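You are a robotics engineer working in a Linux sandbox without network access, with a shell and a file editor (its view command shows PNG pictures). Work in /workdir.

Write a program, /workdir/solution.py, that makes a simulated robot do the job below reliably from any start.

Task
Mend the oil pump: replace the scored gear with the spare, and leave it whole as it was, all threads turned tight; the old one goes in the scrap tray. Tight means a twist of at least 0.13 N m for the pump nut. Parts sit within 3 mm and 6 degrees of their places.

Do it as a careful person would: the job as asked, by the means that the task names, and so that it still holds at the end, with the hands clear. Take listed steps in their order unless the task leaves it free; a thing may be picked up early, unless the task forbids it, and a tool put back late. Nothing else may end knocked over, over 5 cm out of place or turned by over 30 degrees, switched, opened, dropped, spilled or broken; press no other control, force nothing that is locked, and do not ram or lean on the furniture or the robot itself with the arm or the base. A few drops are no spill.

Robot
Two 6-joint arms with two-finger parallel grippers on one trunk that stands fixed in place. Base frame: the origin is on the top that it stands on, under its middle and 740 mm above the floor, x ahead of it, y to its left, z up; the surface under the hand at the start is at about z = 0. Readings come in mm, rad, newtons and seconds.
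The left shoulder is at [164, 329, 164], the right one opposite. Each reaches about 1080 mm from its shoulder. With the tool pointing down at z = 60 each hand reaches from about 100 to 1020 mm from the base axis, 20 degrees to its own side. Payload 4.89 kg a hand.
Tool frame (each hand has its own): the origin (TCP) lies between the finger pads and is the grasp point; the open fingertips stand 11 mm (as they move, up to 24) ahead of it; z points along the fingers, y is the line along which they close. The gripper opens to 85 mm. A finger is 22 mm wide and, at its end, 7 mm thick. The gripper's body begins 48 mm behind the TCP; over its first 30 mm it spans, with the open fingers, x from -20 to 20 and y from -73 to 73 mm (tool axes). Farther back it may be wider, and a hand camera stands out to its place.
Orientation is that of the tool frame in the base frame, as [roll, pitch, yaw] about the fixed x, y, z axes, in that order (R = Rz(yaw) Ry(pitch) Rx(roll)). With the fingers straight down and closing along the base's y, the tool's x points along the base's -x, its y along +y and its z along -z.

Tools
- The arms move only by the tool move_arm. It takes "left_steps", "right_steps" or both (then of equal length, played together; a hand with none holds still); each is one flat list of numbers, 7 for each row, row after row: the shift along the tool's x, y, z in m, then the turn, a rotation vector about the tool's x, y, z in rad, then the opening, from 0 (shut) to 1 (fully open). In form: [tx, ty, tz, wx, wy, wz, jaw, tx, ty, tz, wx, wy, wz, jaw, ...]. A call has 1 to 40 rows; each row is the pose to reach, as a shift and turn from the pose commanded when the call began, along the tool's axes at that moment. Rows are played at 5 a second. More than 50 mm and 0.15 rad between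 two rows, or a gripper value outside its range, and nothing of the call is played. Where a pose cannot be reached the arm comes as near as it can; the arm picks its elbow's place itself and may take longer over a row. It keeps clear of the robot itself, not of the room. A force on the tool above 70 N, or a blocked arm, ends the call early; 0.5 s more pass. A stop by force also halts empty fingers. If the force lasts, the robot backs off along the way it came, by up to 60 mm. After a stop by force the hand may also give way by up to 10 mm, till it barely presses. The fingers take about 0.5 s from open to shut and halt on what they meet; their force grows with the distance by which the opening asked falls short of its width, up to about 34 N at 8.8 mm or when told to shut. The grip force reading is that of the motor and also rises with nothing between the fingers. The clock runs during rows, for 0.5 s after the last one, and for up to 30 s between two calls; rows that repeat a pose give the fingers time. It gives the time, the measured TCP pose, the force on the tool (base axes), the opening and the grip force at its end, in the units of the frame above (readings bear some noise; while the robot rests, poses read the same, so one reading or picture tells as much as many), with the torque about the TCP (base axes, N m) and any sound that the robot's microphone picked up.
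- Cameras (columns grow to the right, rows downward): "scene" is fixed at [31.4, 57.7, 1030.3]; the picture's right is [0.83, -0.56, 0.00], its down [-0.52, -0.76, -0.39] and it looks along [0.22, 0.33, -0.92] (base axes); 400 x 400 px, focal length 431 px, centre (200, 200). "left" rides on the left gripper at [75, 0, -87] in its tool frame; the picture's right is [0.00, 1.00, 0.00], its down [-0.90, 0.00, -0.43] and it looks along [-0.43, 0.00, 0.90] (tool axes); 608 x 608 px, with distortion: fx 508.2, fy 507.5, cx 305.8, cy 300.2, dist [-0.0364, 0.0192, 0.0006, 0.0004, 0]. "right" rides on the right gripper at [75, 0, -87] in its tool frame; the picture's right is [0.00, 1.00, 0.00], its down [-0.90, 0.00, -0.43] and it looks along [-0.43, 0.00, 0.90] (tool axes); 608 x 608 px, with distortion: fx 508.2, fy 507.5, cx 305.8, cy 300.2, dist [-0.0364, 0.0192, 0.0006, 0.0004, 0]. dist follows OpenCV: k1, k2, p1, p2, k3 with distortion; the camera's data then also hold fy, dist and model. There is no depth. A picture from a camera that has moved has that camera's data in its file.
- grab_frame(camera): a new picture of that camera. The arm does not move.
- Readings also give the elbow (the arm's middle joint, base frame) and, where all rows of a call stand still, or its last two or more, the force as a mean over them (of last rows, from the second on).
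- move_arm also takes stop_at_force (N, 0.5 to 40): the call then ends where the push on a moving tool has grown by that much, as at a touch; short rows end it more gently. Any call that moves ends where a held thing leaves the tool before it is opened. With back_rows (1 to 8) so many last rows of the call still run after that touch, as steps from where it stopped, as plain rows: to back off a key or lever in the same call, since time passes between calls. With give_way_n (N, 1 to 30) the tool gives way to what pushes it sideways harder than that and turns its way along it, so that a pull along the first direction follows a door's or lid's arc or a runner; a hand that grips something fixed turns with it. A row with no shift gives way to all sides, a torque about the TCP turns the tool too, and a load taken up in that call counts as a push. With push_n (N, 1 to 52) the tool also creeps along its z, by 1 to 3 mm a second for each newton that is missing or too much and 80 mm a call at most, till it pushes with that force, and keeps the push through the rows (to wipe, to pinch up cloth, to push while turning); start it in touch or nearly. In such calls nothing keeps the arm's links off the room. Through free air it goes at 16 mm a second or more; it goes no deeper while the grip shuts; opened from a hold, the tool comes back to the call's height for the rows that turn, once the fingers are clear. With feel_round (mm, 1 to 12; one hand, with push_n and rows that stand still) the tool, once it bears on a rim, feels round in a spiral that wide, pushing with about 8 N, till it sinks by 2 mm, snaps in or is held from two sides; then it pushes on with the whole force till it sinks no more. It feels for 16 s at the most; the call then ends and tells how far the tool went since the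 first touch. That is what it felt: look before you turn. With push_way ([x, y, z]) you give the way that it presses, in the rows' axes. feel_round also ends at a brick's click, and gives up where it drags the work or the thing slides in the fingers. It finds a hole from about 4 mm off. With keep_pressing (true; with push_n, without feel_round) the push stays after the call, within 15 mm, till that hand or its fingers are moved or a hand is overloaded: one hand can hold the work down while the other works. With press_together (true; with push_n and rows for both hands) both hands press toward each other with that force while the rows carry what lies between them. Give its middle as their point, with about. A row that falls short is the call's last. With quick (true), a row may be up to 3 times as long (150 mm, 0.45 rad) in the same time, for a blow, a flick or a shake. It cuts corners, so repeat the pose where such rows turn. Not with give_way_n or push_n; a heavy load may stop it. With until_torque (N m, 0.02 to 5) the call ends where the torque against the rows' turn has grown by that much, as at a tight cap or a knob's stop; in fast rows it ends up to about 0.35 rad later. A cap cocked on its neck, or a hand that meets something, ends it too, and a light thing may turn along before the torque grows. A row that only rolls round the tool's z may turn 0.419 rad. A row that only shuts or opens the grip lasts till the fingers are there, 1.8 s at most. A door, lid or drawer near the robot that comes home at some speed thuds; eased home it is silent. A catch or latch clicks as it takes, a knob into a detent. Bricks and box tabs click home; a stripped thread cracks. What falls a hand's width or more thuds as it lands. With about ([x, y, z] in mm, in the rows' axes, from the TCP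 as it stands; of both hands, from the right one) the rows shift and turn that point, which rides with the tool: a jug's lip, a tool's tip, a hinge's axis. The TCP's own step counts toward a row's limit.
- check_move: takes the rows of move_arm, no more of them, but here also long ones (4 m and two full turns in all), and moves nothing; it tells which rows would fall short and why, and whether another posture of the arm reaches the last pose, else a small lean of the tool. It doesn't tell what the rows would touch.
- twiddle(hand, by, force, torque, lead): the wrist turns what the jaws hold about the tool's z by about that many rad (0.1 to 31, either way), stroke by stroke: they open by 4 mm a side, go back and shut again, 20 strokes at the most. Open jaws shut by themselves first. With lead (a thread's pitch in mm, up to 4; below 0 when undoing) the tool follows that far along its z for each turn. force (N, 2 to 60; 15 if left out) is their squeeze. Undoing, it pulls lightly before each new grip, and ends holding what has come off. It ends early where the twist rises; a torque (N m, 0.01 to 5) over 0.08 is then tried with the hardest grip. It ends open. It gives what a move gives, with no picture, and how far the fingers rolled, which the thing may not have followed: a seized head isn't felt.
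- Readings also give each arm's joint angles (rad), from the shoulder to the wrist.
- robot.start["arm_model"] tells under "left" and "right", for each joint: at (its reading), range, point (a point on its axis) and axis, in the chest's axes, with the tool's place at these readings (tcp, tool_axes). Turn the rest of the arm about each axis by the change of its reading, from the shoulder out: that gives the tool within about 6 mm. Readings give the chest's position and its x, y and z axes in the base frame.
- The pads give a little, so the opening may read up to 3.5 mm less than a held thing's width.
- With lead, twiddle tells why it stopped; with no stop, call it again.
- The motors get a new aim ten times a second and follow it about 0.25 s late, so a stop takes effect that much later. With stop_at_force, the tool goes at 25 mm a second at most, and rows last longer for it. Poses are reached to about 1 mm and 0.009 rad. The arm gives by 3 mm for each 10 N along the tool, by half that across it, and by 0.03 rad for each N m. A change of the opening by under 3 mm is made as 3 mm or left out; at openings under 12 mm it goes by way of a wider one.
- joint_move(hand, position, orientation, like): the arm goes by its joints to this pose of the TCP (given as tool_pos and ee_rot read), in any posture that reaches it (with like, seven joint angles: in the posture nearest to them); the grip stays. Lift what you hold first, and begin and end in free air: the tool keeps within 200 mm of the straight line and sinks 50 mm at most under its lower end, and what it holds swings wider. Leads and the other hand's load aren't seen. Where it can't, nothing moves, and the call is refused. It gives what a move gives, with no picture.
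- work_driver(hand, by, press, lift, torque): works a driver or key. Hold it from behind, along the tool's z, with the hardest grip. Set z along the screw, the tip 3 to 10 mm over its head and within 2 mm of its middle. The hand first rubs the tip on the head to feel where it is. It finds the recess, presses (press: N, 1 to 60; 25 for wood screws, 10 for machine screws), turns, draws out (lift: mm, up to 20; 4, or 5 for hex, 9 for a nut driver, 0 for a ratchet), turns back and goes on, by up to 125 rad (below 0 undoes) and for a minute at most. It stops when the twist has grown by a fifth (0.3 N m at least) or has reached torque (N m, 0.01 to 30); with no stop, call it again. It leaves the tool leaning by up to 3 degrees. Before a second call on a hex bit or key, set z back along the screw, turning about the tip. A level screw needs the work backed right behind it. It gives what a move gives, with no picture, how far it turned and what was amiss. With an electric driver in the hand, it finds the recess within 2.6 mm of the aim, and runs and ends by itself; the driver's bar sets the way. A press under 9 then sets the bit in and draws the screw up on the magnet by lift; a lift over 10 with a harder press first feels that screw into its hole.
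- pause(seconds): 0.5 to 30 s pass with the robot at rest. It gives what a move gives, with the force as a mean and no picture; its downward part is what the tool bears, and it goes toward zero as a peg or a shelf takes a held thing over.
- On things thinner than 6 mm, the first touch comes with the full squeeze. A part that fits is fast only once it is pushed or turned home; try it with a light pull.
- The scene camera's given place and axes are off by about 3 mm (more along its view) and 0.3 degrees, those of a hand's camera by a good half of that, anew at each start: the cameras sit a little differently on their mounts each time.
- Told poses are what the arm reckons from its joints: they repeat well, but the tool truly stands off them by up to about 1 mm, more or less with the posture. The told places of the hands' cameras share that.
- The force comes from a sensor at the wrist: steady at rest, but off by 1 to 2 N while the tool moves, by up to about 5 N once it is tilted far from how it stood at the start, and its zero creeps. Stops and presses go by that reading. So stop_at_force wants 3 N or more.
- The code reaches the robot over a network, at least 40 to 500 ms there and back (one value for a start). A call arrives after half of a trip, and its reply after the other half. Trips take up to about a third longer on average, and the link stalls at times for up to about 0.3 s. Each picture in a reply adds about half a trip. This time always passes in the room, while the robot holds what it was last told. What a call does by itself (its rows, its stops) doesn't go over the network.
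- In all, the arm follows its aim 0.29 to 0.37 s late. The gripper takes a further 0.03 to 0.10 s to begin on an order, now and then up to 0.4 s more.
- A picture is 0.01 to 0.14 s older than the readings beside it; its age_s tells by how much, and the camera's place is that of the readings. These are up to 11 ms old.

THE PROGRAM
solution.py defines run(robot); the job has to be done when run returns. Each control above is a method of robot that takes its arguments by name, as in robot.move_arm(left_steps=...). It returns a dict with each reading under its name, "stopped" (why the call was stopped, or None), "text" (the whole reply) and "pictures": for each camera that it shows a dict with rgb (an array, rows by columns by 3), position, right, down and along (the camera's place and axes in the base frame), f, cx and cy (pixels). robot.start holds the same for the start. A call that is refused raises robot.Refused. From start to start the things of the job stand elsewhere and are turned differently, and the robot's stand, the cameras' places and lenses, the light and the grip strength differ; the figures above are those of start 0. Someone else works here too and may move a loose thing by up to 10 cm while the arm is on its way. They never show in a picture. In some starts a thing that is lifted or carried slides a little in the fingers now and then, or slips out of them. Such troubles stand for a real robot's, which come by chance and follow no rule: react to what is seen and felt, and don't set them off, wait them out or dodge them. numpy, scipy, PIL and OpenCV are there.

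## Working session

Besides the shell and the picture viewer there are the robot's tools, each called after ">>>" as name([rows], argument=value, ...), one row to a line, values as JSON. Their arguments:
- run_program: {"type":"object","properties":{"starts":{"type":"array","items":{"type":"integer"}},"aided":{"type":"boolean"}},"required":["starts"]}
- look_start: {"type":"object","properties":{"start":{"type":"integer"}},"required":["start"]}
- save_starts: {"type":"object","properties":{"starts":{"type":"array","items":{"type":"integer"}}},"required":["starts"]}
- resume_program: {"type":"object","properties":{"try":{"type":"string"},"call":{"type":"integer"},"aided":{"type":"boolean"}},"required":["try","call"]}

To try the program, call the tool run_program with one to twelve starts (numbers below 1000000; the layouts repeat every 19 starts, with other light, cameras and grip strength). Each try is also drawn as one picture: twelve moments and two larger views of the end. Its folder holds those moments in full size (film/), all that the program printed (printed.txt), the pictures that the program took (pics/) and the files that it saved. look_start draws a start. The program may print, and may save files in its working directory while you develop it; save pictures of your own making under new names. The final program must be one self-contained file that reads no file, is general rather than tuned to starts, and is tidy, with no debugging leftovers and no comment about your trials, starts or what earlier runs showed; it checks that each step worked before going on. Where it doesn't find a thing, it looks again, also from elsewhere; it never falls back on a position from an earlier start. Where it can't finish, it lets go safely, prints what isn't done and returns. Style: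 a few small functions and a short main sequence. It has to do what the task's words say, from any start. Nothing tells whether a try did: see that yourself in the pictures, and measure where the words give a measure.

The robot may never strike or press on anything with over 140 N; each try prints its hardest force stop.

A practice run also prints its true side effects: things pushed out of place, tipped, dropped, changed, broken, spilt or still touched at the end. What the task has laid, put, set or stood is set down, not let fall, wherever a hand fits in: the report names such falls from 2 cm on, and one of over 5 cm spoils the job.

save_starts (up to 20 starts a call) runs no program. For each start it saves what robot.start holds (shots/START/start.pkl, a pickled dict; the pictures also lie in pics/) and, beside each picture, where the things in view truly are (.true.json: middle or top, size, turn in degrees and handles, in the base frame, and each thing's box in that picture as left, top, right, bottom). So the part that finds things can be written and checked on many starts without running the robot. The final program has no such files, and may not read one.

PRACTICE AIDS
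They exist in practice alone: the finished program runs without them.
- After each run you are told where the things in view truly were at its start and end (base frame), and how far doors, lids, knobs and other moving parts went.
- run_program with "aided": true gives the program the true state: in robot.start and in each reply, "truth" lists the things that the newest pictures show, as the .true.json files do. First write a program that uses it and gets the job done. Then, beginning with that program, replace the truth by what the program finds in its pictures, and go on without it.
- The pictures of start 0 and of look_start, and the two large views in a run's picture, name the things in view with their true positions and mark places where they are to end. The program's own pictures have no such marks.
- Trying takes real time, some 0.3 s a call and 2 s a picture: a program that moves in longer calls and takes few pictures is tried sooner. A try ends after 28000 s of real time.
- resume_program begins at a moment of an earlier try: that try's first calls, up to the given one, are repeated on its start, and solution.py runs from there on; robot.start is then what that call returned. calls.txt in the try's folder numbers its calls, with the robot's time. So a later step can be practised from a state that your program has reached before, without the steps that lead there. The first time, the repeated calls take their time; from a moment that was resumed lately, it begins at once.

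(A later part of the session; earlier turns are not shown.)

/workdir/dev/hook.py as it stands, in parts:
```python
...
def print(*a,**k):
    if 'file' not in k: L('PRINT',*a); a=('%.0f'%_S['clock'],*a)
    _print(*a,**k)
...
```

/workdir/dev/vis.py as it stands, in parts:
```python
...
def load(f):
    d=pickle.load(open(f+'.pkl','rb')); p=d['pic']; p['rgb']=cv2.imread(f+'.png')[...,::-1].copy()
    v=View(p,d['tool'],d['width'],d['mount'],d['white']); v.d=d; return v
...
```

```bash
cd /workdir && cat src/d_hand.py src/e_bench.py
```

```text
# ---------------------------------------------------------------- the arm

OPEN, SHUT, GAP = 85.0, 0.0, 17.0
DOWN = turn(y=PI)
Z, YAW = np.eye(6)[2:4]
BASES = {"left": np.array([60.0, 420.0]), "right": np.array([60.0, -420.0])}


def pose_of(stance):
    """A stance is x, y, z, yaw, lean and tip of the tool; with no lean and tip the fingers point down."""
    return shift(*stance[:3]) @ turned(Rotation.from_euler("ZYX", stance[3:])) @ DOWN


def stance_of(pose, near):
    """The stance of a tool pose, with its yaw within half a turn of near."""
    yaw, lean, tip = Rotation.from_matrix((pose @ DOWN)[:3, :3]).as_euler("ZYX")
    return np.r_[place_of(pose), near + wrap(yaw - near), lean, tip]


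def backed(stance, distance):
    """The stance drawn back along the fingers."""
    return np.r_[apply(pose_of(stance), (0, 0, -distance)), stance[3:]]


def raised(stance, height):
    return np.r_[stance[:2], max(stance[2], height), stance[3:]]


def rows_along(way, step, swing):
    """The stances that follow the first of a way, at most a step and a swing apart."""
    rows = []
    for start, end in zip(way, way[1:]):
        count = max(1, norm((end - start)[:3]) / step, np.abs(end - start)[3:].sum() / swing)
        rows += list(np.linspace(start, end, int(np.ceil(count)) + 1)[1:])
    return rows


def hand_points(width):
    """Points on the underside of fingers, body, camera and flange, in the tool frame."""
    half, tip = width / 2, fingertip(width)
    plates = [(-11, 11, half + 1, half + 7, tip), (-9, 9, half + 7, half + 15, tip - 14),
              (-14, 14, half + 15, half + 25, tip - 40), (-20, 20, 0, 73, -48), (-40, 105, 0, 26, -68),
              (-50, 50, 0, 50, -170)]
    return np.array([(x, y * side, z) for x0, x1, y0, y1, z in plates for side in (-1, 1)
                     for x in np.linspace(x0, x1, 2 + int((x1 - x0) / 7))
                     for y in np.linspace(y0, y1, 2 + int((y1 - y0) / 7))])


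def wrist_points(pose):
    """Points under the three housings of the right arm's wrist."""
    outer = apply(pose, (0, 0, -242))
    arm = outer[:2] - BASES["right"]
    plane = np.arctan2(arm[1], arm[0]) - np.arcsin(min(133 / norm(arm), 1))
    across = np.array([-np.sin(plane), np.cos(plane), 0])
    link = np.cross(across, pose[:3, 2])
    inner = outer + 100 * link / norm(link)
    return np.array([centre + (x, y, -55) for centre in (outer, inner, inner - 127 * across)
                     for x, y in product((-45, 0, 45), repeat=2)])


class Hand:
    """One arm: where it is, where it was told to be, and what it carries."""

    def __init__(self, robot, side):
        self.robot, self.side = robot, side
        self.read(robot.start)
        self.aim, self.jaw = self.stance, OPEN
        self.held = self.grip = self.sighted = self.white = None
        self.mount = np.eye(4)

    def read(self, reply):
        joints = reply[self.side + "_joint angles"]
        self.pose = shift(*reply[self.side + "_tool_pos"]) @ turned(
            Rotation.from_euler("xyz", reply[self.side + "_ee_rot"]))
        self.stance = stance_of(self.pose, joints[0] - joints[6])
        self.mid_yaw = joints[0]
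        self.width = reply[self.side + "_gripper_width"]
        self.push = reply[self.side + "_force"][2]
        self.stopped = reply["stopped"] or ""

    def rows(self, stances):
        steps = [inv(pose_of(self.aim)) @ pose_of(stance) for stance in stances]
        return {self.side + "_steps": [
            float(value) for step in steps
            for value in (*step[:3, 3] / 1000, *Rotation.from_matrix(step[:3, :3]).as_rotvec(), self.jaw / OPEN)]}

    def reaches(self, *way):
        """Whether the arm can go through these stances."""
        return "short" not in self.robot.check_move(**self.rows(rows_along([self.aim, *way], 120, 0.6)[:40]))["text"]

    def go(self, *way, step=42, swing=0.14, **stops):
        """Move through these stances; tells whether one of the stops asked for ended the move."""
        stances = rows_along([self.aim, *way], step, swing)
        for k in range(0, len(stances), 40):
            reply = self.robot.move_arm(**self.rows(stances[k:k + 40]), **stops)
            self.read(reply)
            short = "out of reach" in reply["text"]
            self.aim = self.stance if self.stopped or short else stances[k:k + 40][-1]
            if self.held and ("left the tool" in self.stopped or self.width < 6):
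                lost, self.held = self.held, None
                raise Failed(f"the {lost.name} slipped out of the fingers")
            if self.stopped and not (stops and "asked" in self.stopped):
                raise Failed("the arm was " + self.stopped)
            if short:
                raise OutOfReach("the arm does not reach there")
            if self.stopped:
                return True
        return False

    def set_jaw(self, jaw):
        self.jaw = jaw
        self.go(self.aim, self.aim)

    def let_go(self, gap=GAP):
        self.held = None
        self.set_jaw(min(self.width + gap, OPEN))

    def twiddle(self, **options):
        self.held = None
        self.read(self.robot.twiddle(hand=self.side, **options))
        self.aim, self.jaw = self.stance, self.width

    def look(self):
        """Take a picture; the hand has to be at rest in free air."""
        reply = self.robot.grab_frame(camera=self.side)
        view = View(reply["pictures"][self.side], self.pose, self.width, self.mount, self.white)
        self.aim, self.white = self.stance, view.white
        return view


def park(hand):
    """Swing the left arm out to its side, away from the work."""
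    base = BASES["left"]
    arm = hand.aim[:2] - base
    start = np.arctan2(arm[1], arm[0])
    hand.go(*[np.r_[base + radius * np.array([np.cos(angle), np.sin(angle)]), 420, hand.aim[3] + angle - start, 0, 0]
              for radius, angle in np.linspace((norm(arm), start), (560, 2.1), 13)])


# ---------------------------------------------------------------- what is known of the bench

@dataclass(eq=False)
class Part:
    name: str
    shape: Shape
    tint: tuple
    period: float = 2 * PI  # the turn about its axis after which it looks the same
    grasp_z: float = 0.0    # the TCP's height over its foot when it is held
    width: float = 0.0      # its width between the fingers
    pose: np.ndarray = None

    def middle(self):
        return middle_of(self.shape, self.pose)

    def spins(self, pose):
        """The pose, turned about the part's axis in every way that looks different."""
        count = round(self.period / 0.1)
        return [pose @ turn(z=wrap(k * self.period / count, self.period)) for k in range(count)]

    def grasps(self):
        """Tool poses, in the part's frame, that hold it from above along its axis."""
        first, step = {PLATE: (0, PI), NUT: (PI / 2, FLAT), GEAR: (0, PI / 12)}[self.shape]
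        return [shift(z=self.grasp_z) @ turn(z=first + yaw) @ DOWN for yaw in np.arange(0, 2 * PI - 0.01, step)]

    def rests(self, z, tilts):
        """Its poses on a level of this height at these tilts, with its middle over the origin."""
        rests = []
        for slope in tilts:
            pose = turn(y=slope) @ turn(z=TOOTH / 2 * (self.shape is GEAR)) @ shift(z=-self.shape.height / 2)
            pose = shift(z=z - apply(pose, self.shape.points)[:, 2].min()) @ pose
            rests += self.spins(pose) if slope in (0, PI) else [turn(z=k * PI / 24) @ pose for k in range(48)]
        return rests


class Bench:
    """The parts, and maps of where the bench is bare and how high things stand on it."""
    CELL, CORNER, SIZE = 3.0, np.array([-150.0, -450.0]), np.array([300, 360])

    def __init__(self):
        self.body, self.ports = Part("pump", BODY, GREY), Part("ports", PORTS, BRASS)
        self.tray = Part("scrap tray", TRAY, RED, PI / 2)
        self.plate = Part("end plate", PLATE, GREY, PI, 21.5, 56)
        self.nuts = [Part(name, NUT, BRASS, FLAT, 28.3, 17) for name in ("first nut", "second nut")]
        self.drive, self.scored, self.spare = (Part(name, GEAR, tint, TOOTH, 68, 14) for name, tint in (
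            ("drive gear", GREY), ("scored gear", RUST), ("spare gear", GREY)))
        self.parts = [self.body, self.ports, self.tray, self.plate, *self.nuts, self.drive, self.scored, self.spare]
        self.places = np.moveaxis(np.indices(self.SIZE), 0, 2) * self.CELL + self.CORNER
        self.bare = np.zeros(self.SIZE, bool)

    def seat(self, x, z):
        """A pose on the pump's long axis."""
        return self.body.pose @ shift(x, 0, z)

    def cells(self, points):
        cells = np.round((points[..., :2] - self.CORNER) / self.CELL).astype(int).clip(0, self.SIZE - 1)
        return cells[..., 0], cells[..., 1]

    def things(self, *without):
        return [(part.shape, part.pose) for part in self.parts if part.pose is not None and part not in without]

    def note_bare(self, views):
        pixels = [view.project(np.dstack([self.places, np.zeros(self.SIZE)])) for view in views]
        for view, spots in zip(views, pixels):
            self.bare &= ~view.sees(spots)
        for view, spots in zip(views, pixels):
            self.bare |= cv2.remap(view.bare().astype(np.uint8), spots.astype(np.float32), None, cv2.INTER_NEAREST) > 0

    def heights(self, *without):
        """How high the known parts stand."""
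        heights = np.zeros(self.SIZE)
        for shape, pose in self.things(*without):
            cloud = apply(pose, shape.cloud)
            np.maximum.at(heights, self.cells(cloud), cloud[:, 2])
        return ndimage.grey_closing(heights, 2)

    def explained(self):
        """Where the bench is bare or a known part stands."""
        return self.bare | ndimage.maximum_filter(self.heights() > 0, 7)

    def dangers(self, *without):
        """Heights to keep over: known parts with a margin, and unknown things, taken to be as high as wide."""
        depth = ndimage.distance_transform_edt(~self.explained()) * self.CELL
        unknown = np.where(depth > self.CELL, np.minimum(20 + 2 * depth, 270), 0)
        return ndimage.maximum_filter(np.maximum(self.heights(*without), unknown), 5)

    def roominess(self, span):
        return ndimage.uniform_filter(self.explained().astype(float), int(span / self.CELL))

    def hiding_places(self, part, z):
        """A test of whether the part can lie somewhere on the level of this height."""
        heights = self.heights(part)
        likely = (np.abs(heights - z) < 24) & (~self.bare | (heights > 0))
        likely &= self.roominess(2 * part.shape.radius + 80) > 0.55
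        distance = ndimage.distance_transform_edt(~likely) * self.CELL if likely.any() else np.full(self.SIZE, np.inf)
        return lambda pose, slack: distance[self.cells(middle_of(part.shape, pose))] <= slack + 5

    def has_room(self, part, pose):
        """Whether the part can be at this pose, with neither the bench nor another part in its place."""
        cloud, middle = apply(pose, part.shape.cloud), middle_of(part.shape, pose)
        return cloud[:, 2].min() > -4 and not any(
            shape.core[shape.cells(apply(inv(place), cloud))].mean() > 0.04
            or (shape is part.shape and norm(middle_of(shape, place) - middle) < 12) for shape, place in self.things(part))

    def free_spots(self, part):
        """Upright poses on the bare bench with room round the part, the handiest first.

        Small parts keep off the pump's sides, where the plate passes.
        """
        room = ndimage.distance_transform_edt(ndimage.binary_closing(self.bare) & (self.heights(part) == 0)) * self.CELL
        crowding = 1 - self.roominess(2 * part.shape.radius + 170)
        centres = self.places[::4, ::4][room[::4, ::4] > 35]
        costs = norm(centres - part.middle()[:2], axis=1) + 600 * crowding[self.cells(centres)]
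        if part is not self.plate:
            costs += 100 * (np.abs((centres - self.body.pose[:2, 3]) @ self.body.pose[:2, 0]) < 115)
        spots = []
        for swing in (0, PI / 2):
            turning = turn(z=heading(self.body.pose) + swing)
            outline = apply(turning, part.shape.points[::8])[:, :2]
            lack = np.maximum(35 - room[self.cells(centres[:, None] + outline)].min(1), 0)
            spots += [(cost + 40 * swing, shift(*centre) @ turning)
                      for cost, centre in zip((costs + 12 * lack)[lack < 18], centres[lack < 18])]
        distinct = []
        for _, spot in sorted(spots, key=score_of):
            if len(distinct) < 6 and all(norm(place_of(spot - other)) > 30 for other in distinct):
                distinct.append(spot)
        return distinct
```

```bash
cd /workdir && cat src/f_work.py
```

```text
# ---------------------------------------------------------------- looking and handling

SURVEY = [np.array([x, y, z, 0, 0.445, 0]) for x, y, z in (
    (290, 160, 420), (370, 260, 360), (300, 20, 360), (420, 110, 360), (200, 210, 340), (300, -140, 360))]
YAWS = np.arange(-1.57, 3.7, 0.52)
LEANS = np.linspace(-1.1, 1.1, 45)
SURE, CLEAR = 0.33, 0.45
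LOOSE = (3, 3, 3, 0.03, 0.03, 0.05)


def pinches(part):
    """Tool poses in which the fingers can pinch a part as it lies, with its width there and a cost."""
    for (middle, line, width), side in product(PINCHES[part.shape], (1, -1)):
        x, y, z = side * part.pose[:3, :3] @ line
        if abs(z) > 0.6:
            continue
        level = shift(*apply(part.pose, middle)) @ turn(z=np.arctan2(-x, y)) @ turn(x=np.arcsin(z))
        for lean, overlap in product(LEANS[7::3], (4, 10)):
            tool = level @ turn(y=lean) @ DOWN @ shift(z=overlap - fingertip(width))
            cloud = apply(inv(tool) @ part.pose, part.shape.points)
            between = cloud[(np.abs(cloud[:, 0]) < 12) & (cloud[:, 2] < fingertip(width) + 1)]
            if cloud[:, 2].min() > -42 and np.abs(between[:, 1]).max() < width / 2 + 2.5:
                yield tool, width, 0.5 * abs(lean) + 2 * abs(z) + 2 / overlap + 0.01 * abs(middle[0])


def landing(shape, grip, width):
    """The best way to put down a part that is held so: its cost and the tool's pose over the origin."""
    ups = np.c_[np.sin(LEANS), np.zeros(len(LEANS)), -np.cos(LEANS)]
    tilts = np.arccos((ups @ grip[:3, 2]).clip(-1, 1))
    depth, reach = (-(points @ ups.T).min(0) for points in (apply(grip, shape.points), hand_points(width)))
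    unsteady = np.abs(tilts[:, None] - FALLEN[shape]).min(1)
    costs = 3 * tilts + 0.5 * np.abs(LEANS) + np.maximum(reach - depth, 0) * (0.3 if shape is NUT else 3)
    costs += (tilts > RIGHTS_ITSELF[shape]) * (5 + 15 * unsteady)
    k = costs.argmin()
    tool = turn(y=LEANS[k]) @ DOWN
    return costs[k], shift(*-middle_of(shape, tool @ grip)[:2], max(depth[k], reach[k] + 2)) @ tool


class Worker:
    """The right hand at the bench: finds parts, picks them up and puts them down."""

    def __init__(self, robot):
        self.hand, self.bench = Hand(robot, "right"), Bench()

    def choose(self, part, options):
        """Of options (tool pose, width, cost), the cheapest that the arm reaches clear of all but the part."""
        hand, ranked = self.hand, []
        solid, dangers = self.bench.heights(part), self.bench.dangers(part)
        shapes = {width: np.vstack([hand_points(width), hand_points(min(width + GAP, OPEN))])
                  for width in {option[1] for option in options}}
        for k, (tool, width, cost) in enumerate(options):
            points, yaw = np.vstack([apply(tool, shapes[width]), wrist_points(tool)]), stance_of(tool, 1.0)[3]
            cells = self.bench.cells(points)
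            if (points[:, 2] > solid[cells]).all():
                crowding = np.maximum(dangers[cells] + 3 - points[:, 2], 0).mean()
                ranked.append((cost + 10 * crowding + 0.2 * abs(yaw - hand.aim[3]) + 0.3 * abs(yaw - 0.8), k))
        for _, k in sorted(ranked)[:40]:
            stance = stance_of(options[k][0], 1.0)
            if hand.reaches(raised(hand.aim, 170), raised(stance, 170), stance):
                return k, stance
        raise OutOfReach(f"the hand has no room at the {part.name}")

    def come_over(self, stance):
        """Bring hand and load over everything on the way, to this stance or straight above it."""
        hand, top = self.hand, 0
        points, dangers = hand_points(max(hand.jaw, hand.width)), self.bench.dangers(hand.held)
        if hand.held:
            points = np.vstack([points, apply(hand.grip, hand.held.shape.points)])
        for passing in [hand.aim, *rows_along([hand.aim, stance], 5, 0.07)]:
            passed = np.vstack([apply(pose_of(passing), points), wrist_points(pose_of(passing))])
            top = max(top, passing[2] + (dangers[self.bench.cells(passed)] - passed[:, 2]).max() + 9)
        start, end = raised(hand.aim, top), raised(stance, top)
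        if not hand.held:
            hand.go(start, end, end)
        elif hand.go(start, step=5, stop_at_force=20):
            raise Failed(f"the {hand.held.name} is stuck")
        else:
            hand.go(end, end, step=15)

    def look_from(self, stance):
        """A picture from this stance, or from as near it as the arm gets."""
        with suppress(OutOfReach):
            self.come_over(stance)
            if self.hand.aim[2] > stance[2] + 1:
                self.hand.go(stance, stance)
        return self.hand.look()

    def survey(self, stances):
        self.hand.set_jaw(OPEN)
        views = [self.look_from(stance) for stance in stances if self.hand.reaches(stance)]
        self.bench.note_bare(views)
        return views

    def settle(self, part, views, pose, give, reaches=(6, 4, 2.5, 2)):
        """Fit a part to the pictures from this pose on; gives its worst agreement with them and the pose."""
        others = self.bench.things(part)
        pose = fit(views, [(part.shape, pose)], give, others, reaches=reaches)[0] @ pose
        score = min(view.agreement(part.shape, pose, part.tint, others) for view in views)
        return score * self.bench.has_room(part, pose), pose

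    def hypotheses(self, part, view, guess):
        """Poses near the guess that suit one picture: as guessed, then in any rest on any likely level."""
        middle = middle_of(part.shape, guess)
        level = self.bench.heights(part)[self.bench.cells(middle)]

        def near(pose, slack):
            return norm(middle_of(part.shape, pose)[:2] - middle[:2]) < 45 + slack

        for rests in [part.spins(shift(*-middle[:2]) @ guess)] + [
                part.rests(level + lift, tilts) for lift in (0, 14, -12, 26) if level + lift >= 0
                for tilts in ([0], FALLEN[part.shape])]:
            for _, pose in search(view, part.shape, part.tint, rests, near, 3):
                yield self.settle(part, [view], pose, (2, 2, 0, 0, 0, 0.05), (4, 2.5))[1]

    def recognise(self, part, views, guess):
        """The part's pose near the guess in two pictures, or None."""
        hits, jolts = [(0, guess)], np.random.default_rng(0).normal(0, (2, 2, 3, 0.15, 0.15, 0.15), (3, 12, 6))
        for pose in self.hypotheses(part, views[0], guess):
            hits.append(self.settle(part, views, pose, LOOSE))
            if hits[-1][0] > CLEAR:
                break
        hits.sort(key=score_of, reverse=True)
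        for k, hit in enumerate(hits[:3] if 0.15 < hits[0][0] < SURE + 0.1 else []):
            for jolt in jolts[k]:
                middle = shift(*middle_of(part.shape, hit[1]))
                hit = max(hit, self.settle(part, views, middle @ nudge(jolt) @ inv(middle) @ hit[1], LOOSE), key=score_of)
            hits.append(hit)
        score, pose = max(hits, key=score_of)
        if score < SURE:
            return None
        if part.shape is GEAR and tilt(pose) > 0.6 and self.is_upended(part, views, pose):
            pose = pose @ shift(z=28) @ turn(x=PI) @ shift(z=-28)
        return self.settle(part, views, pose, (3, 3, 3, 0.1, 0.1, 0.1))[1] if tilt(pose) > 0.04 else pose

    def is_upended(self, gear, views, pose):
        """Whether a gear lies the other way round than this pose has it; its teeth sit nearer its foot."""
        others, slides = self.bench.things(gear), []
        for piece, other in ((SHAFT, TEETH), (TEETH, SHAFT)):
            motion = fit(views, [(piece, pose)], (0.3, 0.3, 2, 0, 0, 0), [(other, pose), *others], axes=pose)[0]
            slides.append((inv(pose) @ motion @ pose)[2, 3])
        return slides[1] - slides[0] > 0.7

    def inspect(self, part, guess):
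        """Look at a place from close by, from two sides, and note the part's pose if it is there."""
        middle = middle_of(part.shape, guess)
        over = shift(*middle[:2], max(middle[2] + 60 + 1.2 * part.shape.radius, 120))
        stance = self.choose(part, [(over @ turn(z=yaw) @ DOWN, OPEN, 0) for yaw in YAWS])[1]
        self.hand.jaw = OPEN
        aside = np.r_[25 * pose_of(stance)[:3, 1], 0, 0, 0]
        pose = self.recognise(part, [self.look_from(stance + side * aside) for side in (-1, 1)], guess)
        if pose is None:
            return False
        if tilt(pose) < 0.05:
            pose = shift(z=-pose[2, 3] * (pose[2, 3] < 2.5)) @ upright(pose)
        part.pose = pose
        return True

    def candidates(self, part, views, fallen):
        """Where the survey's pictures suggest that the part lies, the likeliest first."""
        bench, hits = self.bench, []
        top = bench.heights(part)[bench.cells(place_of(bench.seat(42, 0)))]
        for z in (0, top) if fallen and part is not bench.tray else (0,):
            rests = part.rests(z, [0]) + (part.rests(z, FALLEN[part.shape])[::2] if fallen else [])
            allowed = bench.hiding_places(part, z)
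            hits += [hit for view in views for hit in search(view, part.shape, part.tint, rests, allowed)]
        distinct = []
        for score, pose in sorted(hits, key=score_of, reverse=True):
            middle = middle_of(part.shape, pose)
            if score > 0.2 and bench.has_room(part, shift(z=12) @ pose) and all(
                    norm(middle - middle_of(part.shape, other)) > 25 for other in distinct):
                distinct.append(pose)
        return distinct[:3]

    def find(self, part):
        """Bring the part's pose up to date: look where it last was, then all over the bench."""
        last = part.pose
        if last is not None and self.inspect(part, last):
            return
        part.pose = None
        for stances, fallen in [(SURVEY[:3], False)] * (last is None) + [(SURVEY[:3], True), (SURVEY[3:], True)]:
            for guess in self.candidates(part, self.survey(stances), fallen):
                with suppress(OutOfReach):
                    if self.inspect(part, guess):
                        return
        raise Failed(f"the {part.name} is nowhere to be seen")

    def pick(self, part, options=None):
        """Take hold of a part that was just found, after a last look; by default from above, as it stands."""
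        hand = self.hand
        options = options or [(part.pose @ grasp, part.width, 0) for grasp in part.grasps()]
        k, stance = self.choose(part, options)
        hand.jaw = options[k][1] + GAP
        view = self.look_from(backed(stance, 55))
        score, pose = self.settle(part, [view], part.pose, (1.5, 1.5, 0, 0, 0, 0.03))
        if score < 0.6 * SURE:
            raise Failed(f"the {part.name} is no longer where it was")
        stance, part.pose = stance_of(pose @ inv(part.pose) @ pose_of(stance), stance[3]), pose
        hand.go(backed(stance, 45))
        if hand.go(backed(stance, 12), stance, step=4, stop_at_force=7):
            raise Failed(f"the fingers met something on their way to the {part.name}")
        self.take_hold(part, options[k][1])

    def take_hold(self, part, width):
        hand = self.hand
        hand.set_jaw(SHUT)
        if abs(hand.width - width) > 4.5:
            raise Failed(f"the fingers missed the {part.name}")
        hand.held, hand.grip = part, inv(hand.pose) @ part.pose
        hand.grip = shift(y=-middle_of(part.shape, hand.grip)[1]) @ hand.grip

    def sight_grip(self, guess):
        """The pose in the fingers that the held part shows in a new picture."""
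        hand, part = self.hand, self.hand.held
        view, best = hand.look(), (0.2, guess)
        for slide, swing in product((0, 3, 6, 9), (0, -0.12, 0.12)):
            pose = hand.pose @ shift(z=slide + 15) @ turn(y=swing) @ shift(z=-15) @ guess
            pose = fit([view], [(part.shape, pose)], (1.5, 0.4, 2, 0.005, 0.03, 0.03), axes=hand.pose,
                       reaches=(7, 5, 3, 2))[0] @ pose
            best = max(best, (view.agreement(part.shape, pose, part.tint), inv(hand.pose) @ pose), key=score_of)
            if best[0] > 0.55:
                break
        return best[1]

    def check_grip(self):
        """Allow for a slide of the held part in the fingers since it was last sighted."""
        hand = self.hand
        sighted = self.sight_grip(hand.sighted)
        before, now = (apply(grip, hand.held.shape.points) for grip in (hand.sighted, sighted))
        if norm(np.cross(now - before, SIGHT), axis=1).mean() > 0.5:
            hand.grip, hand.sighted = sighted @ inv(hand.sighted) @ hand.grip, sighted

    def put(self, goals, exact=False):
        """Lower the held part toward one of the goals, till it touches; tells how far short of it it ended."""
        hand, part = self.hand, self.hand.held
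        k, stance = self.choose(part, [(goal @ inv(hand.grip), hand.width, norm((goal - hand.pose)[:2, 3]) / 100)
                                       for goal in goals])
        self.come_over(stance + 8 * Z)
        if exact:
            self.check_grip()
            stance = stance_of(goals[k] @ inv(hand.grip), stance[3])
            hand.go(raised(stance, hand.aim[2]))
        try:
            if not hand.go(stance + 5 * Z, step=2 if exact else 5, stop_at_force=7):
                hand.go(stance - 6 * Z, step=1, stop_at_force=4)
        finally:
            part.pose = hand.pose @ hand.grip
        return part.pose[2, 3] - goals[k][2, 3]

    def release(self):
        self.hand.let_go()
        self.hand.go(self.hand.aim + 50 * Z)

    def set_down(self):
        """Put the held part on a free spot of the bench, as near upright as the grip allows."""
        hand, bench, part = self.hand, self.bench, self.hand.held
        rest = landing(part.shape, hand.grip, hand.width)[1] @ hand.grip
        turns = np.array([0, PI]) - heading(rest) if part is bench.plate else YAWS
        if self.put([spot @ turn(z=angle) @ rest for spot in bench.free_spots(part) for angle in turns]) > 10:
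            bench.bare &= norm(bench.places - part.middle()[:2], axis=2) > 20
            raise Failed(f"something lies where the {part.name} was to go")
        if part is bench.plate and 0.1 < tilt(rest) < PI / 2:
            # With its low end on the bench, the plate swings level between the fingers.
            hand.go(np.r_[hand.aim[:2], part.grasp_z, hand.aim[3], 0, 0], step=3, swing=0.05, stop_at_force=25)
            part.pose = shift(*hand.aim[:2]) @ turn(z=heading(part.pose))
        self.release()

    def rearrange(self, part):
        """Pinch a fallen or hemmed-in part wherever it can be had, and set it down in the open."""
        self.pick(part, [(tool, width, cost + landing(part.shape, inv(tool) @ part.pose, width)[0])
                         for tool, width, cost in pinches(part)])
        self.set_down()
        self.find(part)
```

```bash
cd /workdir && cat src/g_steps.py dev/hook.py dev/build.sh dev/key.sh dev/log.sh dev/vis.py
```

```text
# ---------------------------------------------------------------- the steps of the job

TIGHT = 0.22
STROKE, ROLL = 5 * FLAT, 0.39
TRIES = 8


def closed_pump(pose):
    return [(BODY, pose), (PLATE, pose @ shift(z=PLATE_Z))]


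def spot_pump(bench, views):
    """The pose of the closed pump in the survey's pictures."""
    roominess, best = bench.roominess(330), (SURE, None)
    for view in views:
        for _, plate in search(view, PLATE, GREY, bench.plate.rests(PLATE_Z, [0]),
                               lambda pose, slack: slack or roominess[bench.cells(place_of(pose))] > 0.4, 2):
            pose = plate @ shift(z=-PLATE_Z)
            pose = fit(views, closed_pump(pose), (3, 3, 0, 0, 0, 0.05))[0] @ pose
            score = np.mean([other.agreement(*thing, GREY, closed_pump(pose)[:1])
                             for other in views for thing in closed_pump(pose)])
            best = max(best, (score, pose), key=score_of)
    return best[1]


def locate_pump(worker):
    """Find the pump, and from all round it learn how the camera sits on the hand."""
    hand, bench = worker.hand, worker.bench
    for stances in (SURVEY[:3], SURVEY[3:]):
        views = worker.survey(stances)
        pose = spot_pump(bench, views)
        if pose is not None:
            break
    else:
        raise Failed("the pump is nowhere to be seen")
    bench.body.pose = pose
    close = [worker.look_from(np.r_[pose[:2, 3], 160, yaw, 0, 0]) for yaw in (-PI / 2, 0, PI / 2, PI)]
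    motion, mount = fit(views + close, closed_pump(pose), (3, 3, 0, 0, 0, 0.03), loose_mount=True,
                        reaches=(12, 8, 6, 4, 3, 2, 2))
    bench.body.pose, hand.mount = motion @ pose, hand.mount @ mount
    bench.plate.pose = bench.seat(0, PLATE_Z)
    if min(view.agreement(PLATE, bench.plate.pose, GREY) for view in close) < SURE:
        raise Failed("the pump does not look as it should")
    bench.ports.pose = bench.seat(0, 25) @ turn(x=PI / 2) @ shift(z=-48)
    for nut, x in zip(bench.nuts, (-STUD_X, STUD_X)):
        nut.pose = bench.seat(x, NUT_Z)


def is_at(part, goal, across, along):
    """Whether the part stands upright at the goal, within so many mm across and along its axis."""
    offset = place_of(inv(goal) @ part.pose)
    return norm(offset[:2]) < across and abs(offset[2]) < along and tilt(part.pose) < 0.1


def roll_nut(hand, way, **stops):
    """One stroke with the held nut, along its thread: up for way 1, down for way -1."""
    roll = hand.mid_yaw + way * 2.75 - hand.aim[3]
    return hand.go(hand.aim + roll * (YAW + Z * PITCH / (2 * PI)), swing=ROLL, **stops)


def regrip_nut(worker, way):
    hand, nut = worker.hand, worker.hand.held
    nut.pose = hand.pose @ hand.grip
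    hand.let_go(11)
    hand.go(hand.aim - way * STROKE * YAW, swing=ROLL)
    worker.take_hold(nut, nut.width)


def is_on_thread(hand):
    """Pull lightly at the held nut."""
    rest, height, push = hand.aim, hand.stance[2], hand.push
    hand.go(rest + 3 * Z, rest + 3 * Z)
    caught = hand.stance[2] - height < 1.5 or push - hand.push > 4
    if caught:
        hand.go(rest)
    return caught


def unscrew(worker, nut):
    nut.pose = upright(nut.pose)
    worker.pick(nut)
    for _ in range(14):
        if not is_on_thread(worker.hand):
            return
        roll_nut(worker.hand, 1)
        if not is_on_thread(worker.hand):
            return
        regrip_nut(worker, 1)
    raise Failed(f"the {nut.name} does not come off")


def take(worker, part):
    """Get a part that was just found into the hand, upright and free to be lifted."""
    if part.shape is NUT and any(is_at(part, worker.bench.seat(x, NUT_Z), 4, 14) for x in (-STUD_X, STUD_X)):
        return unscrew(worker, part)
    for _ in range(4):
        if tilt(part.pose) < 0.01:
            with suppress(OutOfReach):
                return worker.pick(part)
        worker.rearrange(part)
    raise Failed(f"the {part.name} does not stand up")


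def set_aside(worker, part):
    """Take a part off the pump and stand it on the bench."""
    worker.survey(SURVEY[:1])
    worker.find(part)
    if part.pose[2, 3] > 1 or tilt(part.pose) > 0.01:
        take(worker, part)
        if part.pose[2, 3] > 1:
            return worker.set_down()
        worker.release()


def tell_gears(worker):
    """See which of the two gears in the open pump is the scored one, by its rust."""
    bench = worker.bench
    worker.hand.jaw = OPEN
    view = worker.look_from(np.r_[place_of(bench.seat(0, 150)), wrap(heading(bench.body.pose) - 0.8, PI) + 0.8, 0, 0])
    seats = [bench.seat(x, GEAR_Z) for x in (-SHAFT_X, SHAFT_X)]
    shaft_end = np.c_[polygon(3.5, 16, 0, 0, 0), np.full(16, GEAR.height)]
    pixels = [view.project(apply(seat, shaft_end)).round().astype(int) for seat in seats]
    rust = [view.tinted(RUST)[spots[:, 1], spots[:, 0]].mean() for spots in pixels]
    if np.ptp(rust) < 0.4:
        raise Failed("neither gear looks scored")
    bench.drive.pose, bench.scored.pose = (seats[k] for k in np.argsort(rust))


def is_in_tray(bench):
    inside = apply(inv(bench.tray.pose), bench.scored.middle())
    return np.abs(inside[:2]).max() < 48 and inside[2] < 40


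def scrap(worker):
    """Take the scored gear out and stand it in the tray."""
    bench = worker.bench
    worker.find(bench.tray)
    worker.find(bench.scored)
    if not is_in_tray(bench):
        take(worker, bench.scored)
        worker.put([upright(bench.tray.pose) @ shift(z=3.6) @ turn(z=yaw) for yaw in YAWS])
        worker.release()
        worker.find(bench.tray)
        worker.find(bench.scored)
    if not is_in_tray(bench):
        raise Failed("the scored gear is not in the tray")


def meshing_pose(worker):
    """The pose in the empty pocket in which a gear meshes with the drive gear, with a little play."""
    bench, drive = worker.bench, worker.bench.drive
    side = np.sign(apply(inv(bench.body.pose), place_of(drive.pose))[0])
    worker.hand.jaw = OPEN
    view = worker.look_from(np.r_[place_of(drive.pose)[:2], 150, wrap(heading(bench.body.pose) - 0.8, PI) + 0.8, 0, 0])
    score, pose = max((worker.settle(drive, [view], spin, (0.5, 0.5, 0.3, 0, 0, 0.05), (4, 3, 2))
                       for spin in drive.spins(drive.pose)), key=score_of)
    if score < 0.15:
        raise Failed("the drive gear's teeth cannot be made out")
    drive.pose = pose
    return bench.seat(-side * (SHAFT_X + 0.5), GEAR_Z) @ turn(z=TOOTH / 2 - heading(inv(bench.body.pose) @ pose))


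def insert(worker, part, seat, turns):
    """Bring a part that was just found into its seat, trying a little differently where it catches."""
    take(worker, part)
    worker.hand.sighted = worker.sight_grip(worker.hand.grip)
    for x, y, angle in [(0, 0, 0), (0.9, 0, 0.08), (-0.9, 0, -0.08), (0, 0.9, 0.16), (0, -0.9, -0.16)]:
        goal = seat @ shift(x, y) @ turn(z=angle * (part.shape is GEAR))
        if worker.put([goal @ turn(z=other) for other in turns], exact=True) < 2.5:
            worker.release()
            return worker.find(part)
    raise Failed(f"the {part.name} does not go into its seat")


def refit(worker, part, seat, turns):
    """See to it that a part sits in its seat."""
    worker.find(part)
    if not is_at(part, seat, 2, 2):
        insert(worker, part, seat, turns)
    if not is_at(part, seat, 2, 2):
        raise Failed(f"the {part.name} is not in its seat")


def fit_spare(worker):
    refit(worker, worker.bench.spare, meshing_pose(worker), np.arange(10) * TOOTH)


def fit_plate(worker):
    refit(worker, worker.bench.plate, worker.bench.seat(0, PLATE_Z), [0, PI])


def run_down(worker, nut):
    """Turn a nut down its stud, and then tight; tells whether the torque was reached."""
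    hand = worker.hand
    nut.pose = upright(nut.pose)
    worker.pick(nut)
    for _ in range(12):
        if roll_nut(hand, -1, until_torque=0.12) or (hand.pose @ hand.grip)[2, 3] < NUT_Z + 1.8:
            break
        regrip_nut(worker, -1)
    nut.pose = hand.pose @ hand.grip
    for _ in range(3):
        hand.twiddle(by=12, lead=PITCH, force=30, torque=TIGHT)
        if hand.stopped:
            break
    tight = "torque asked for" in hand.stopped
    hand.go(hand.aim + 50 * Z)
    return tight


def fasten(worker, nut, x):
    """Put a nut on its stud and turn it tight."""
    seat = worker.bench.seat(x, NUT_Z)
    worker.find(nut)
    if not is_at(nut, seat, 2.5, 12):
        insert(worker, nut, seat @ shift(z=THREAD_Z - NUT_Z), YAWS)
    if not is_at(nut, seat, 2.5, 12):
        raise Failed(f"the {nut.name} is not on its stud")
    tight = run_down(worker, nut)
    worker.find(nut)
    if not (tight and is_at(nut, seat, 2.5, 2)):
        raise Failed(f"the {nut.name} is not tight")


def recover(worker):
    """After a mishap: set down what is still held, or let it go where it rests, and lift the hand clear."""
    hand = worker.hand
    if hand.held:
        with suppress(Failed):
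            worker.set_down()
    with suppress(Failed):
        if hand.held:
            hand.go(np.r_[hand.aim[:2], 20, hand.aim[3:]], step=3, stop_at_force=5)
    with suppress(Failed):
        if hand.jaw == SHUT:
            hand.let_go()
        hand.go(raised(hand.aim, 170))


def attempt(worker, step, *arguments):
    """Do a step, starting it again from a fresh look whenever it fails."""
    for _ in range(TRIES):
        try:
            step(worker, *arguments)
            return True
        except (Failed, worker.hand.robot.Refused) as trouble:
            print("Trouble:", trouble)
            recover(worker)
    return False


def run(robot):
    with suppress(Failed):
        park(Hand(robot, "left"))
    worker = Worker(robot)
    first, second = worker.bench.nuts
    steps = [("find the pump", locate_pump),
             ("take off the first nut", set_aside, first),
             ("take off the second nut", set_aside, second),
             ("take off the end plate", set_aside, worker.bench.plate),
             ("tell which gear is scored", tell_gears),
             ("put the scored gear in the scrap tray", scrap),
             ("fit the spare gear", fit_spare),
             ("put the end plate back", fit_plate),
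             ("tighten the first nut", fasten, first, -STUD_X),
             ("tighten the second nut", fasten, second, STUD_X)]
    while steps and attempt(worker, *steps[0][1:]):
        steps.pop(0)
    with suppress(Failed):
        worker.hand.go(raised(worker.hand.aim, 320))
    print("Not done: " + "; ".join(step[0] for step in steps) if steps else "The pump is mended.")


# ======== development hook (not part of the final program)
import pickle, time as _time, traceback, os
_log=open('log.txt','w'); _S={'clock':0,'n':0,'truth':[],'calls':0}
def L(*a): print('%6.1f #%d'%(_S['clock'],_S['calls']),*a,file=_log,flush=True)
def P(p): return 'None' if p is None else '(%.1f %.1f %.1f|%.1f %.1f)'%(*p[:3,3],np.degrees(heading(p)),np.degrees(tilt(p)))
def F(v,n=1): return '('+' '.join(f'{x:.{n}f}' for x in v)+')'
def TR(part,pose):
    if pose is None: return ''
    m=middle_of(part.shape,pose); ts=[t for t in _S['truth'] or [] if 'centre' in t]
    if not ts: return ''
    t=min(ts,key=lambda t:norm(np.array(t['centre'])-m)+(0 if part.name.split()[-1][:4] in t['name'] or part.name[:5] in t['name'] else 30))
    return 'T %s %s yaw %s tilt %s d=%s'%(t['name'],F(t['centre'],0),t.get('yaw'),t.get('tilt'),F(m-t['centre']))
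class _Robot:
    def __init__(s,r): s.r=r; s.start=r.start; s.Refused=r.Refused
    def __getattr__(s,name):
        def f(**kw):
            r=getattr(s.r,name)(**kw); _S['calls']+=1
            _S['clock']=r.get('clock',_S['clock'])
            if name=='grab_frame': _S['truth']=r.get('truth'); _S['pic']=r['pictures'][kw['camera']]
            elif name=='check_move':
                if 'short' in r['text']: L('      check',r['text'][:170])
            else:
                extra=[l[:200] for l in r['text'].split('\n') if not l.startswith(('clock','left_','right_','chest','right joints allow','left joints allow','stopped'))]
                o={k:v for k,v in kw.items() if 'steps' not in k}
                L('      ',name[:4],len(kw.get('right_steps',[]))//7,o or '',F(r['right_tool_pos']),'y%.2f'%(r['right_joint angles'][0]-r['right_joint angles'][6]),'w',r['right_gripper_width'],'F',F(r['right_force']),'Tz',r['right_wrist_torque'][2],(r['stopped'] or '')[:110],*extra)
            return r
        return f
def _wrap(owner,name,after):
    f=getattr(owner,name) if owner else globals()[name]
    def g(*a,**k):
        t=_time.process_time(); r=f(*a,**k); after(r,_time.process_time()-t,*a); return r
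    g.__name__=name
    setattr(owner,name,g) if owner else globals().__setitem__(name,g)
_go=Hand.go
def _go2(h,*way,**k):
    r=_go(h,*way,**k)
    if k.get('step')==2: L('    lateral error',F((h.stance-way[-1])[:2]))
    return r
Hand.go=_go2
def _look(v,dt,h):
    _S['n']+=1; n='v%03d'%_S['n']; p=dict(_S['pic']); cv2.imwrite(n+'.png',p.pop('rgb')[...,::-1]); v.n=n
    pickle.dump(dict(pic=p,tool=h.pose,width=h.width,mount=h.mount,white=h.white,truth=_S['truth'],grip=h.grip,held=h.held and h.held.name,poses={q.name:q.pose for q in _S['w'].bench.parts}),open(n+'.pkl','wb')); L('    look',n)
_wrap(Hand,'look',_look)
_wrap(Worker,'__init__',lambda r,dt,w,_:_S.__setitem__('w',w))
_wrap(Worker,'settle',lambda r,dt,w,part,views,*a:L('    settle',part.name,len(views),'%.2f'%r[0],P(r[1])))
_wrap(Worker,'inspect',lambda r,dt,w,part,g:L('  INSPECT',part.name,r,P(part.pose),TR(part,part.pose),'cpu %.1f'%dt))
_wrap(Worker,'candidates',lambda r,dt,w,part,*a:L('  CAND',part.name,*map(P,r),'cpu %.1f'%dt))
_wrap(Worker,'pick',lambda r,dt,w,part,*a:L('  PICK',part.name,P(part.pose),TR(part,part.pose),'w',w.hand.width))
_wrap(Worker,'put',lambda r,dt,w,*a:L('  PUT',P(w.hand.held.pose),'short %.1f'%r))
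_wrap(Worker,'choose',lambda r,dt,w,part,o:L('    choose',len(o),F(r[1],2),'w',o[r[0]][1],'cost %.1f'%o[r[0]][2],'cpu %.1f'%dt))
_wrap(Worker,'sight_grip',lambda r,dt,w,g:L('  SIGHT',F(middle_of(w.hand.held.shape,r)-middle_of(w.hand.held.shape,g)),F(np.degrees(Rotation.from_matrix((r@inv(g))[:3,:3]).as_rotvec()))))
_cg=Worker.check_grip
def _check(w):
    h=w.hand; old=h.grip; r=_cg(w); d=h.grip@inv(old); part=h.held
    L('  GRIP',part.name,'moved',F(middle_of(part.shape,h.grip)-middle_of(part.shape,old)),F(np.degrees(Rotation.from_matrix(d[:3,:3]).as_rotvec())),TR(part,h.pose@h.grip)); return r
Worker.check_grip=_check
_wrap(None,'locate_pump',lambda r,dt,w:L('PUMP',P(w.bench.body.pose),F(w.hand.mount[:3,3])))
_at=attempt
def attempt(w,step,*a):
    L('STEP',step.__name__,*[getattr(x,'name',x) for x in a]); return _at(w,step,*a)
_print=print
def print(*a,**k):
    if 'file' not in k: L('PRINT',*a); a=('%.0f'%_S['clock'],*a)
    _print(*a,**k)
_run=run
def run(robot):
    try: _run(_Robot(robot))
    except Exception: print(traceback.format_exc()[-900:])
#!/bin/bash
cd /workdir; cat src/[a-z]_*.py > solution.py
[ "$1" = final ] || cat dev/hook.py $@ >> solution.py
python3 -c "exec(open('/workdir/solution.py').read().split('# ======== dev')[0])" && wc -l solution.py
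#!/bin/bash
# usage: key.sh run [from] [to]
awk -v a=${2:-0} -v b=${3:-1e9} '$1>=a && $1<=b' /workdir/runs/$1/log.txt | grep -E "STEP|INSPECT|CAND|PICK|PUT|PRINT|GRIP.*moved \((-?0\.[1-9]|-?[1-9])|heard|limit" | sed -E 's/ +/ /g; s/ Tz [-0-9.]+//; s/ cpu [0-9.]+//; s/stopped in row/st/; s/\(right hand\): //; s/; the commanded pose is now the measured one//' | cut -c1-165
#!/bin/bash
# usage: log.sh run from to
awk -v a=$2 -v b=$3 '$1>=a && $1<=b' /workdir/runs/$1/log.txt | grep -vE "settle .* 1 |settle .* 2 (-|0\.[012])|lateral|look v|SIGHT" | sed -E 's/ +/ /g; s/ Tz [-0-9.]+//; s/stopped in row/st/; s/\(right hand\): //; s/the force on the tool changed by as much as was asked.*/touch/; s/; the commanded pose is now the measured one//' | cut -c1-${4:-170}
import pickle,sys,time,glob
for f_ in sorted(glob.glob('/workdir/src/[a-z]_*.py')): exec(open(f_).read())
def load(f):
    d=pickle.load(open(f+'.pkl','rb')); p=d['pic']; p['rgb']=cv2.imread(f+'.png')[...,::-1].copy()
    v=View(p,d['tool'],d['width'],d['mount'],d['white']); v.d=d; return v
def bench_of(v):
    b=Bench()
    for q in b.parts: q.pose=v.d['poses'].get(q.name)
    return b
def overlay(view,things,box=None,sc=3,others=(),pad=12):
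    im=np.clip(view.image*1.2,0,255).astype(np.uint8); im[view.open==0,2]=110
    pts=np.vstack([view.edges(sh,po,[*things,*others])[1] for sh,po in things]) if things else np.zeros((0,2))
    if box is None: lo=np.maximum(pts.min(0)-pad,0).astype(int); hi=np.minimum(pts.max(0)+pad,607).astype(int)
    else: lo,hi=np.array(box[:2]),np.array(box[2:])
    im=cv2.resize(im[lo[1]:hi[1],lo[0]:hi[0]],None,fx=sc,fy=sc,interpolation=cv2.INTER_CUBIC)
    for u in (pts-lo+0.5)*sc-0.5: cv2.circle(im,(int(round(u[0])),int(round(u[1]))),1,(255,0,0),-1)
    return im
def sheet(ims,f='/tmp/m.png',cols=2):
    w=max(i.shape[1] for i in ims);h=max(i.shape[0] for i in ims); W=np.zeros((h*((len(ims)+cols-1)//cols),w*cols,3),np.uint8)
    for k,i in enumerate(ims): W[k//cols*h:k//cols*h+i.shape[0],k%cols*w:k%cols*w+i.shape[1]]=i
    cv2.imwrite(f,W[...,::-1])
def P(p): return '(%.1f %.1f %.1f|%.1f %.1f)'%(*p[:3,3],np.degrees(heading(p)),np.degrees(np.arccos(np.clip(p[2,2],-1,1))))
```

```bash
cd /workdir && ls runs | tail -20; for r in runs/018*; do echo $r $(grep -c "met something" $r/log.txt); done; python3 - <<'E'
import json,glob,numpy as np
for s in range(19):
    fs=glob.glob(f'shots/{s}/**/*.true.json',recursive=True)
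    d={}
    for f in fs:
        j=json.load(open(f))
        for t in (j if isinstance(j,list) else j.get('things',j.get('truth',[]))):
            if 'centre' in t: d[t['name']]=t['centre']
    o=[(k,np.round(v[:2]).tolist(),int(np.hypot(v[0]-60,v[1]+420))) for k,v in d.items() if 'tray' in k or 'spare' in k]
    print(s,o)
E
```

```text
015_start2
015_start9
016_start0
016_start1
016_start2
016_start3
016_start4
016_start5
017_start0
017_start2
017_start3
017_start5
018_start1
018_start10
018_start4
018_start5
018_start6
018_start7
018_start8
018_start9
runs/018_start1 0
runs/018_start10 0
runs/018_start4 3
runs/018_start5 0
runs/018_start6 0
runs/018_start7 0
runs/018_start8 0
runs/018_start9 0
0 [('scrap tray', [340.0, 365.0], 833)]
1 [('spare', [245.0, 124.0], 574), ('scrap tray', [390.0, 315.0], 805)]
2 [('spare', [120.0, 152.0], 575)]
3 [('spare', [365.0, 206.0], 696), ('scrap tray', [390.0, 315.0], 805)]
4 [('spare', [155.0, 32.0], 461), ('scrap tray', [340.0, 365.0], 833)]
5 [('spare', [353.0, 226.0], 709), ('scrap tray', [290.0, 365.0], 818)]
6 [('spare', [268.0, 39.0], 503), ('scrap tray', [390.0, 315.0], 805)]
7 [('spare', [415.0, 153.0], 674), ('scrap tray', [390.0, 315.0], 805)]
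8 [('spare', [179.0, 200.0], 631), ('scrap tray', [390.0, 315.0], 805)]
9 [('spare', [192.0, -3.0], 437)]
10 [('spare', [288.0, 206.0], 666), ('scrap tray', [390.0, 415.0], 897)]
11 [('spare', [82.0, 223.0], 643), ('scrap tray', [340.0, 315.0], 786)]
12 [('spare', [323.0, 139.0], 617), ('scrap tray', [290.0, 315.0], 770)]
13 [('spare', [228.0, 112.0], 557), ('scrap tray', [390.0, 315.0], 805)]
14 [('spare', [128.0, 153.0], 577), ('scrap tray', [390.0, 315.0], 805)]
15 [('spare', [337.0, 253.0], 727), ('scrap tray', [340.0, 365.0], 833)]
16 [('spare', [457.0, 158.0], 701), ('scrap tray', [390.0, 315.0], 805)]
17 [('spare', [447.0, 34.0], 596), ('scrap tray', [373.0, 248.0], 737)]
18 []
```

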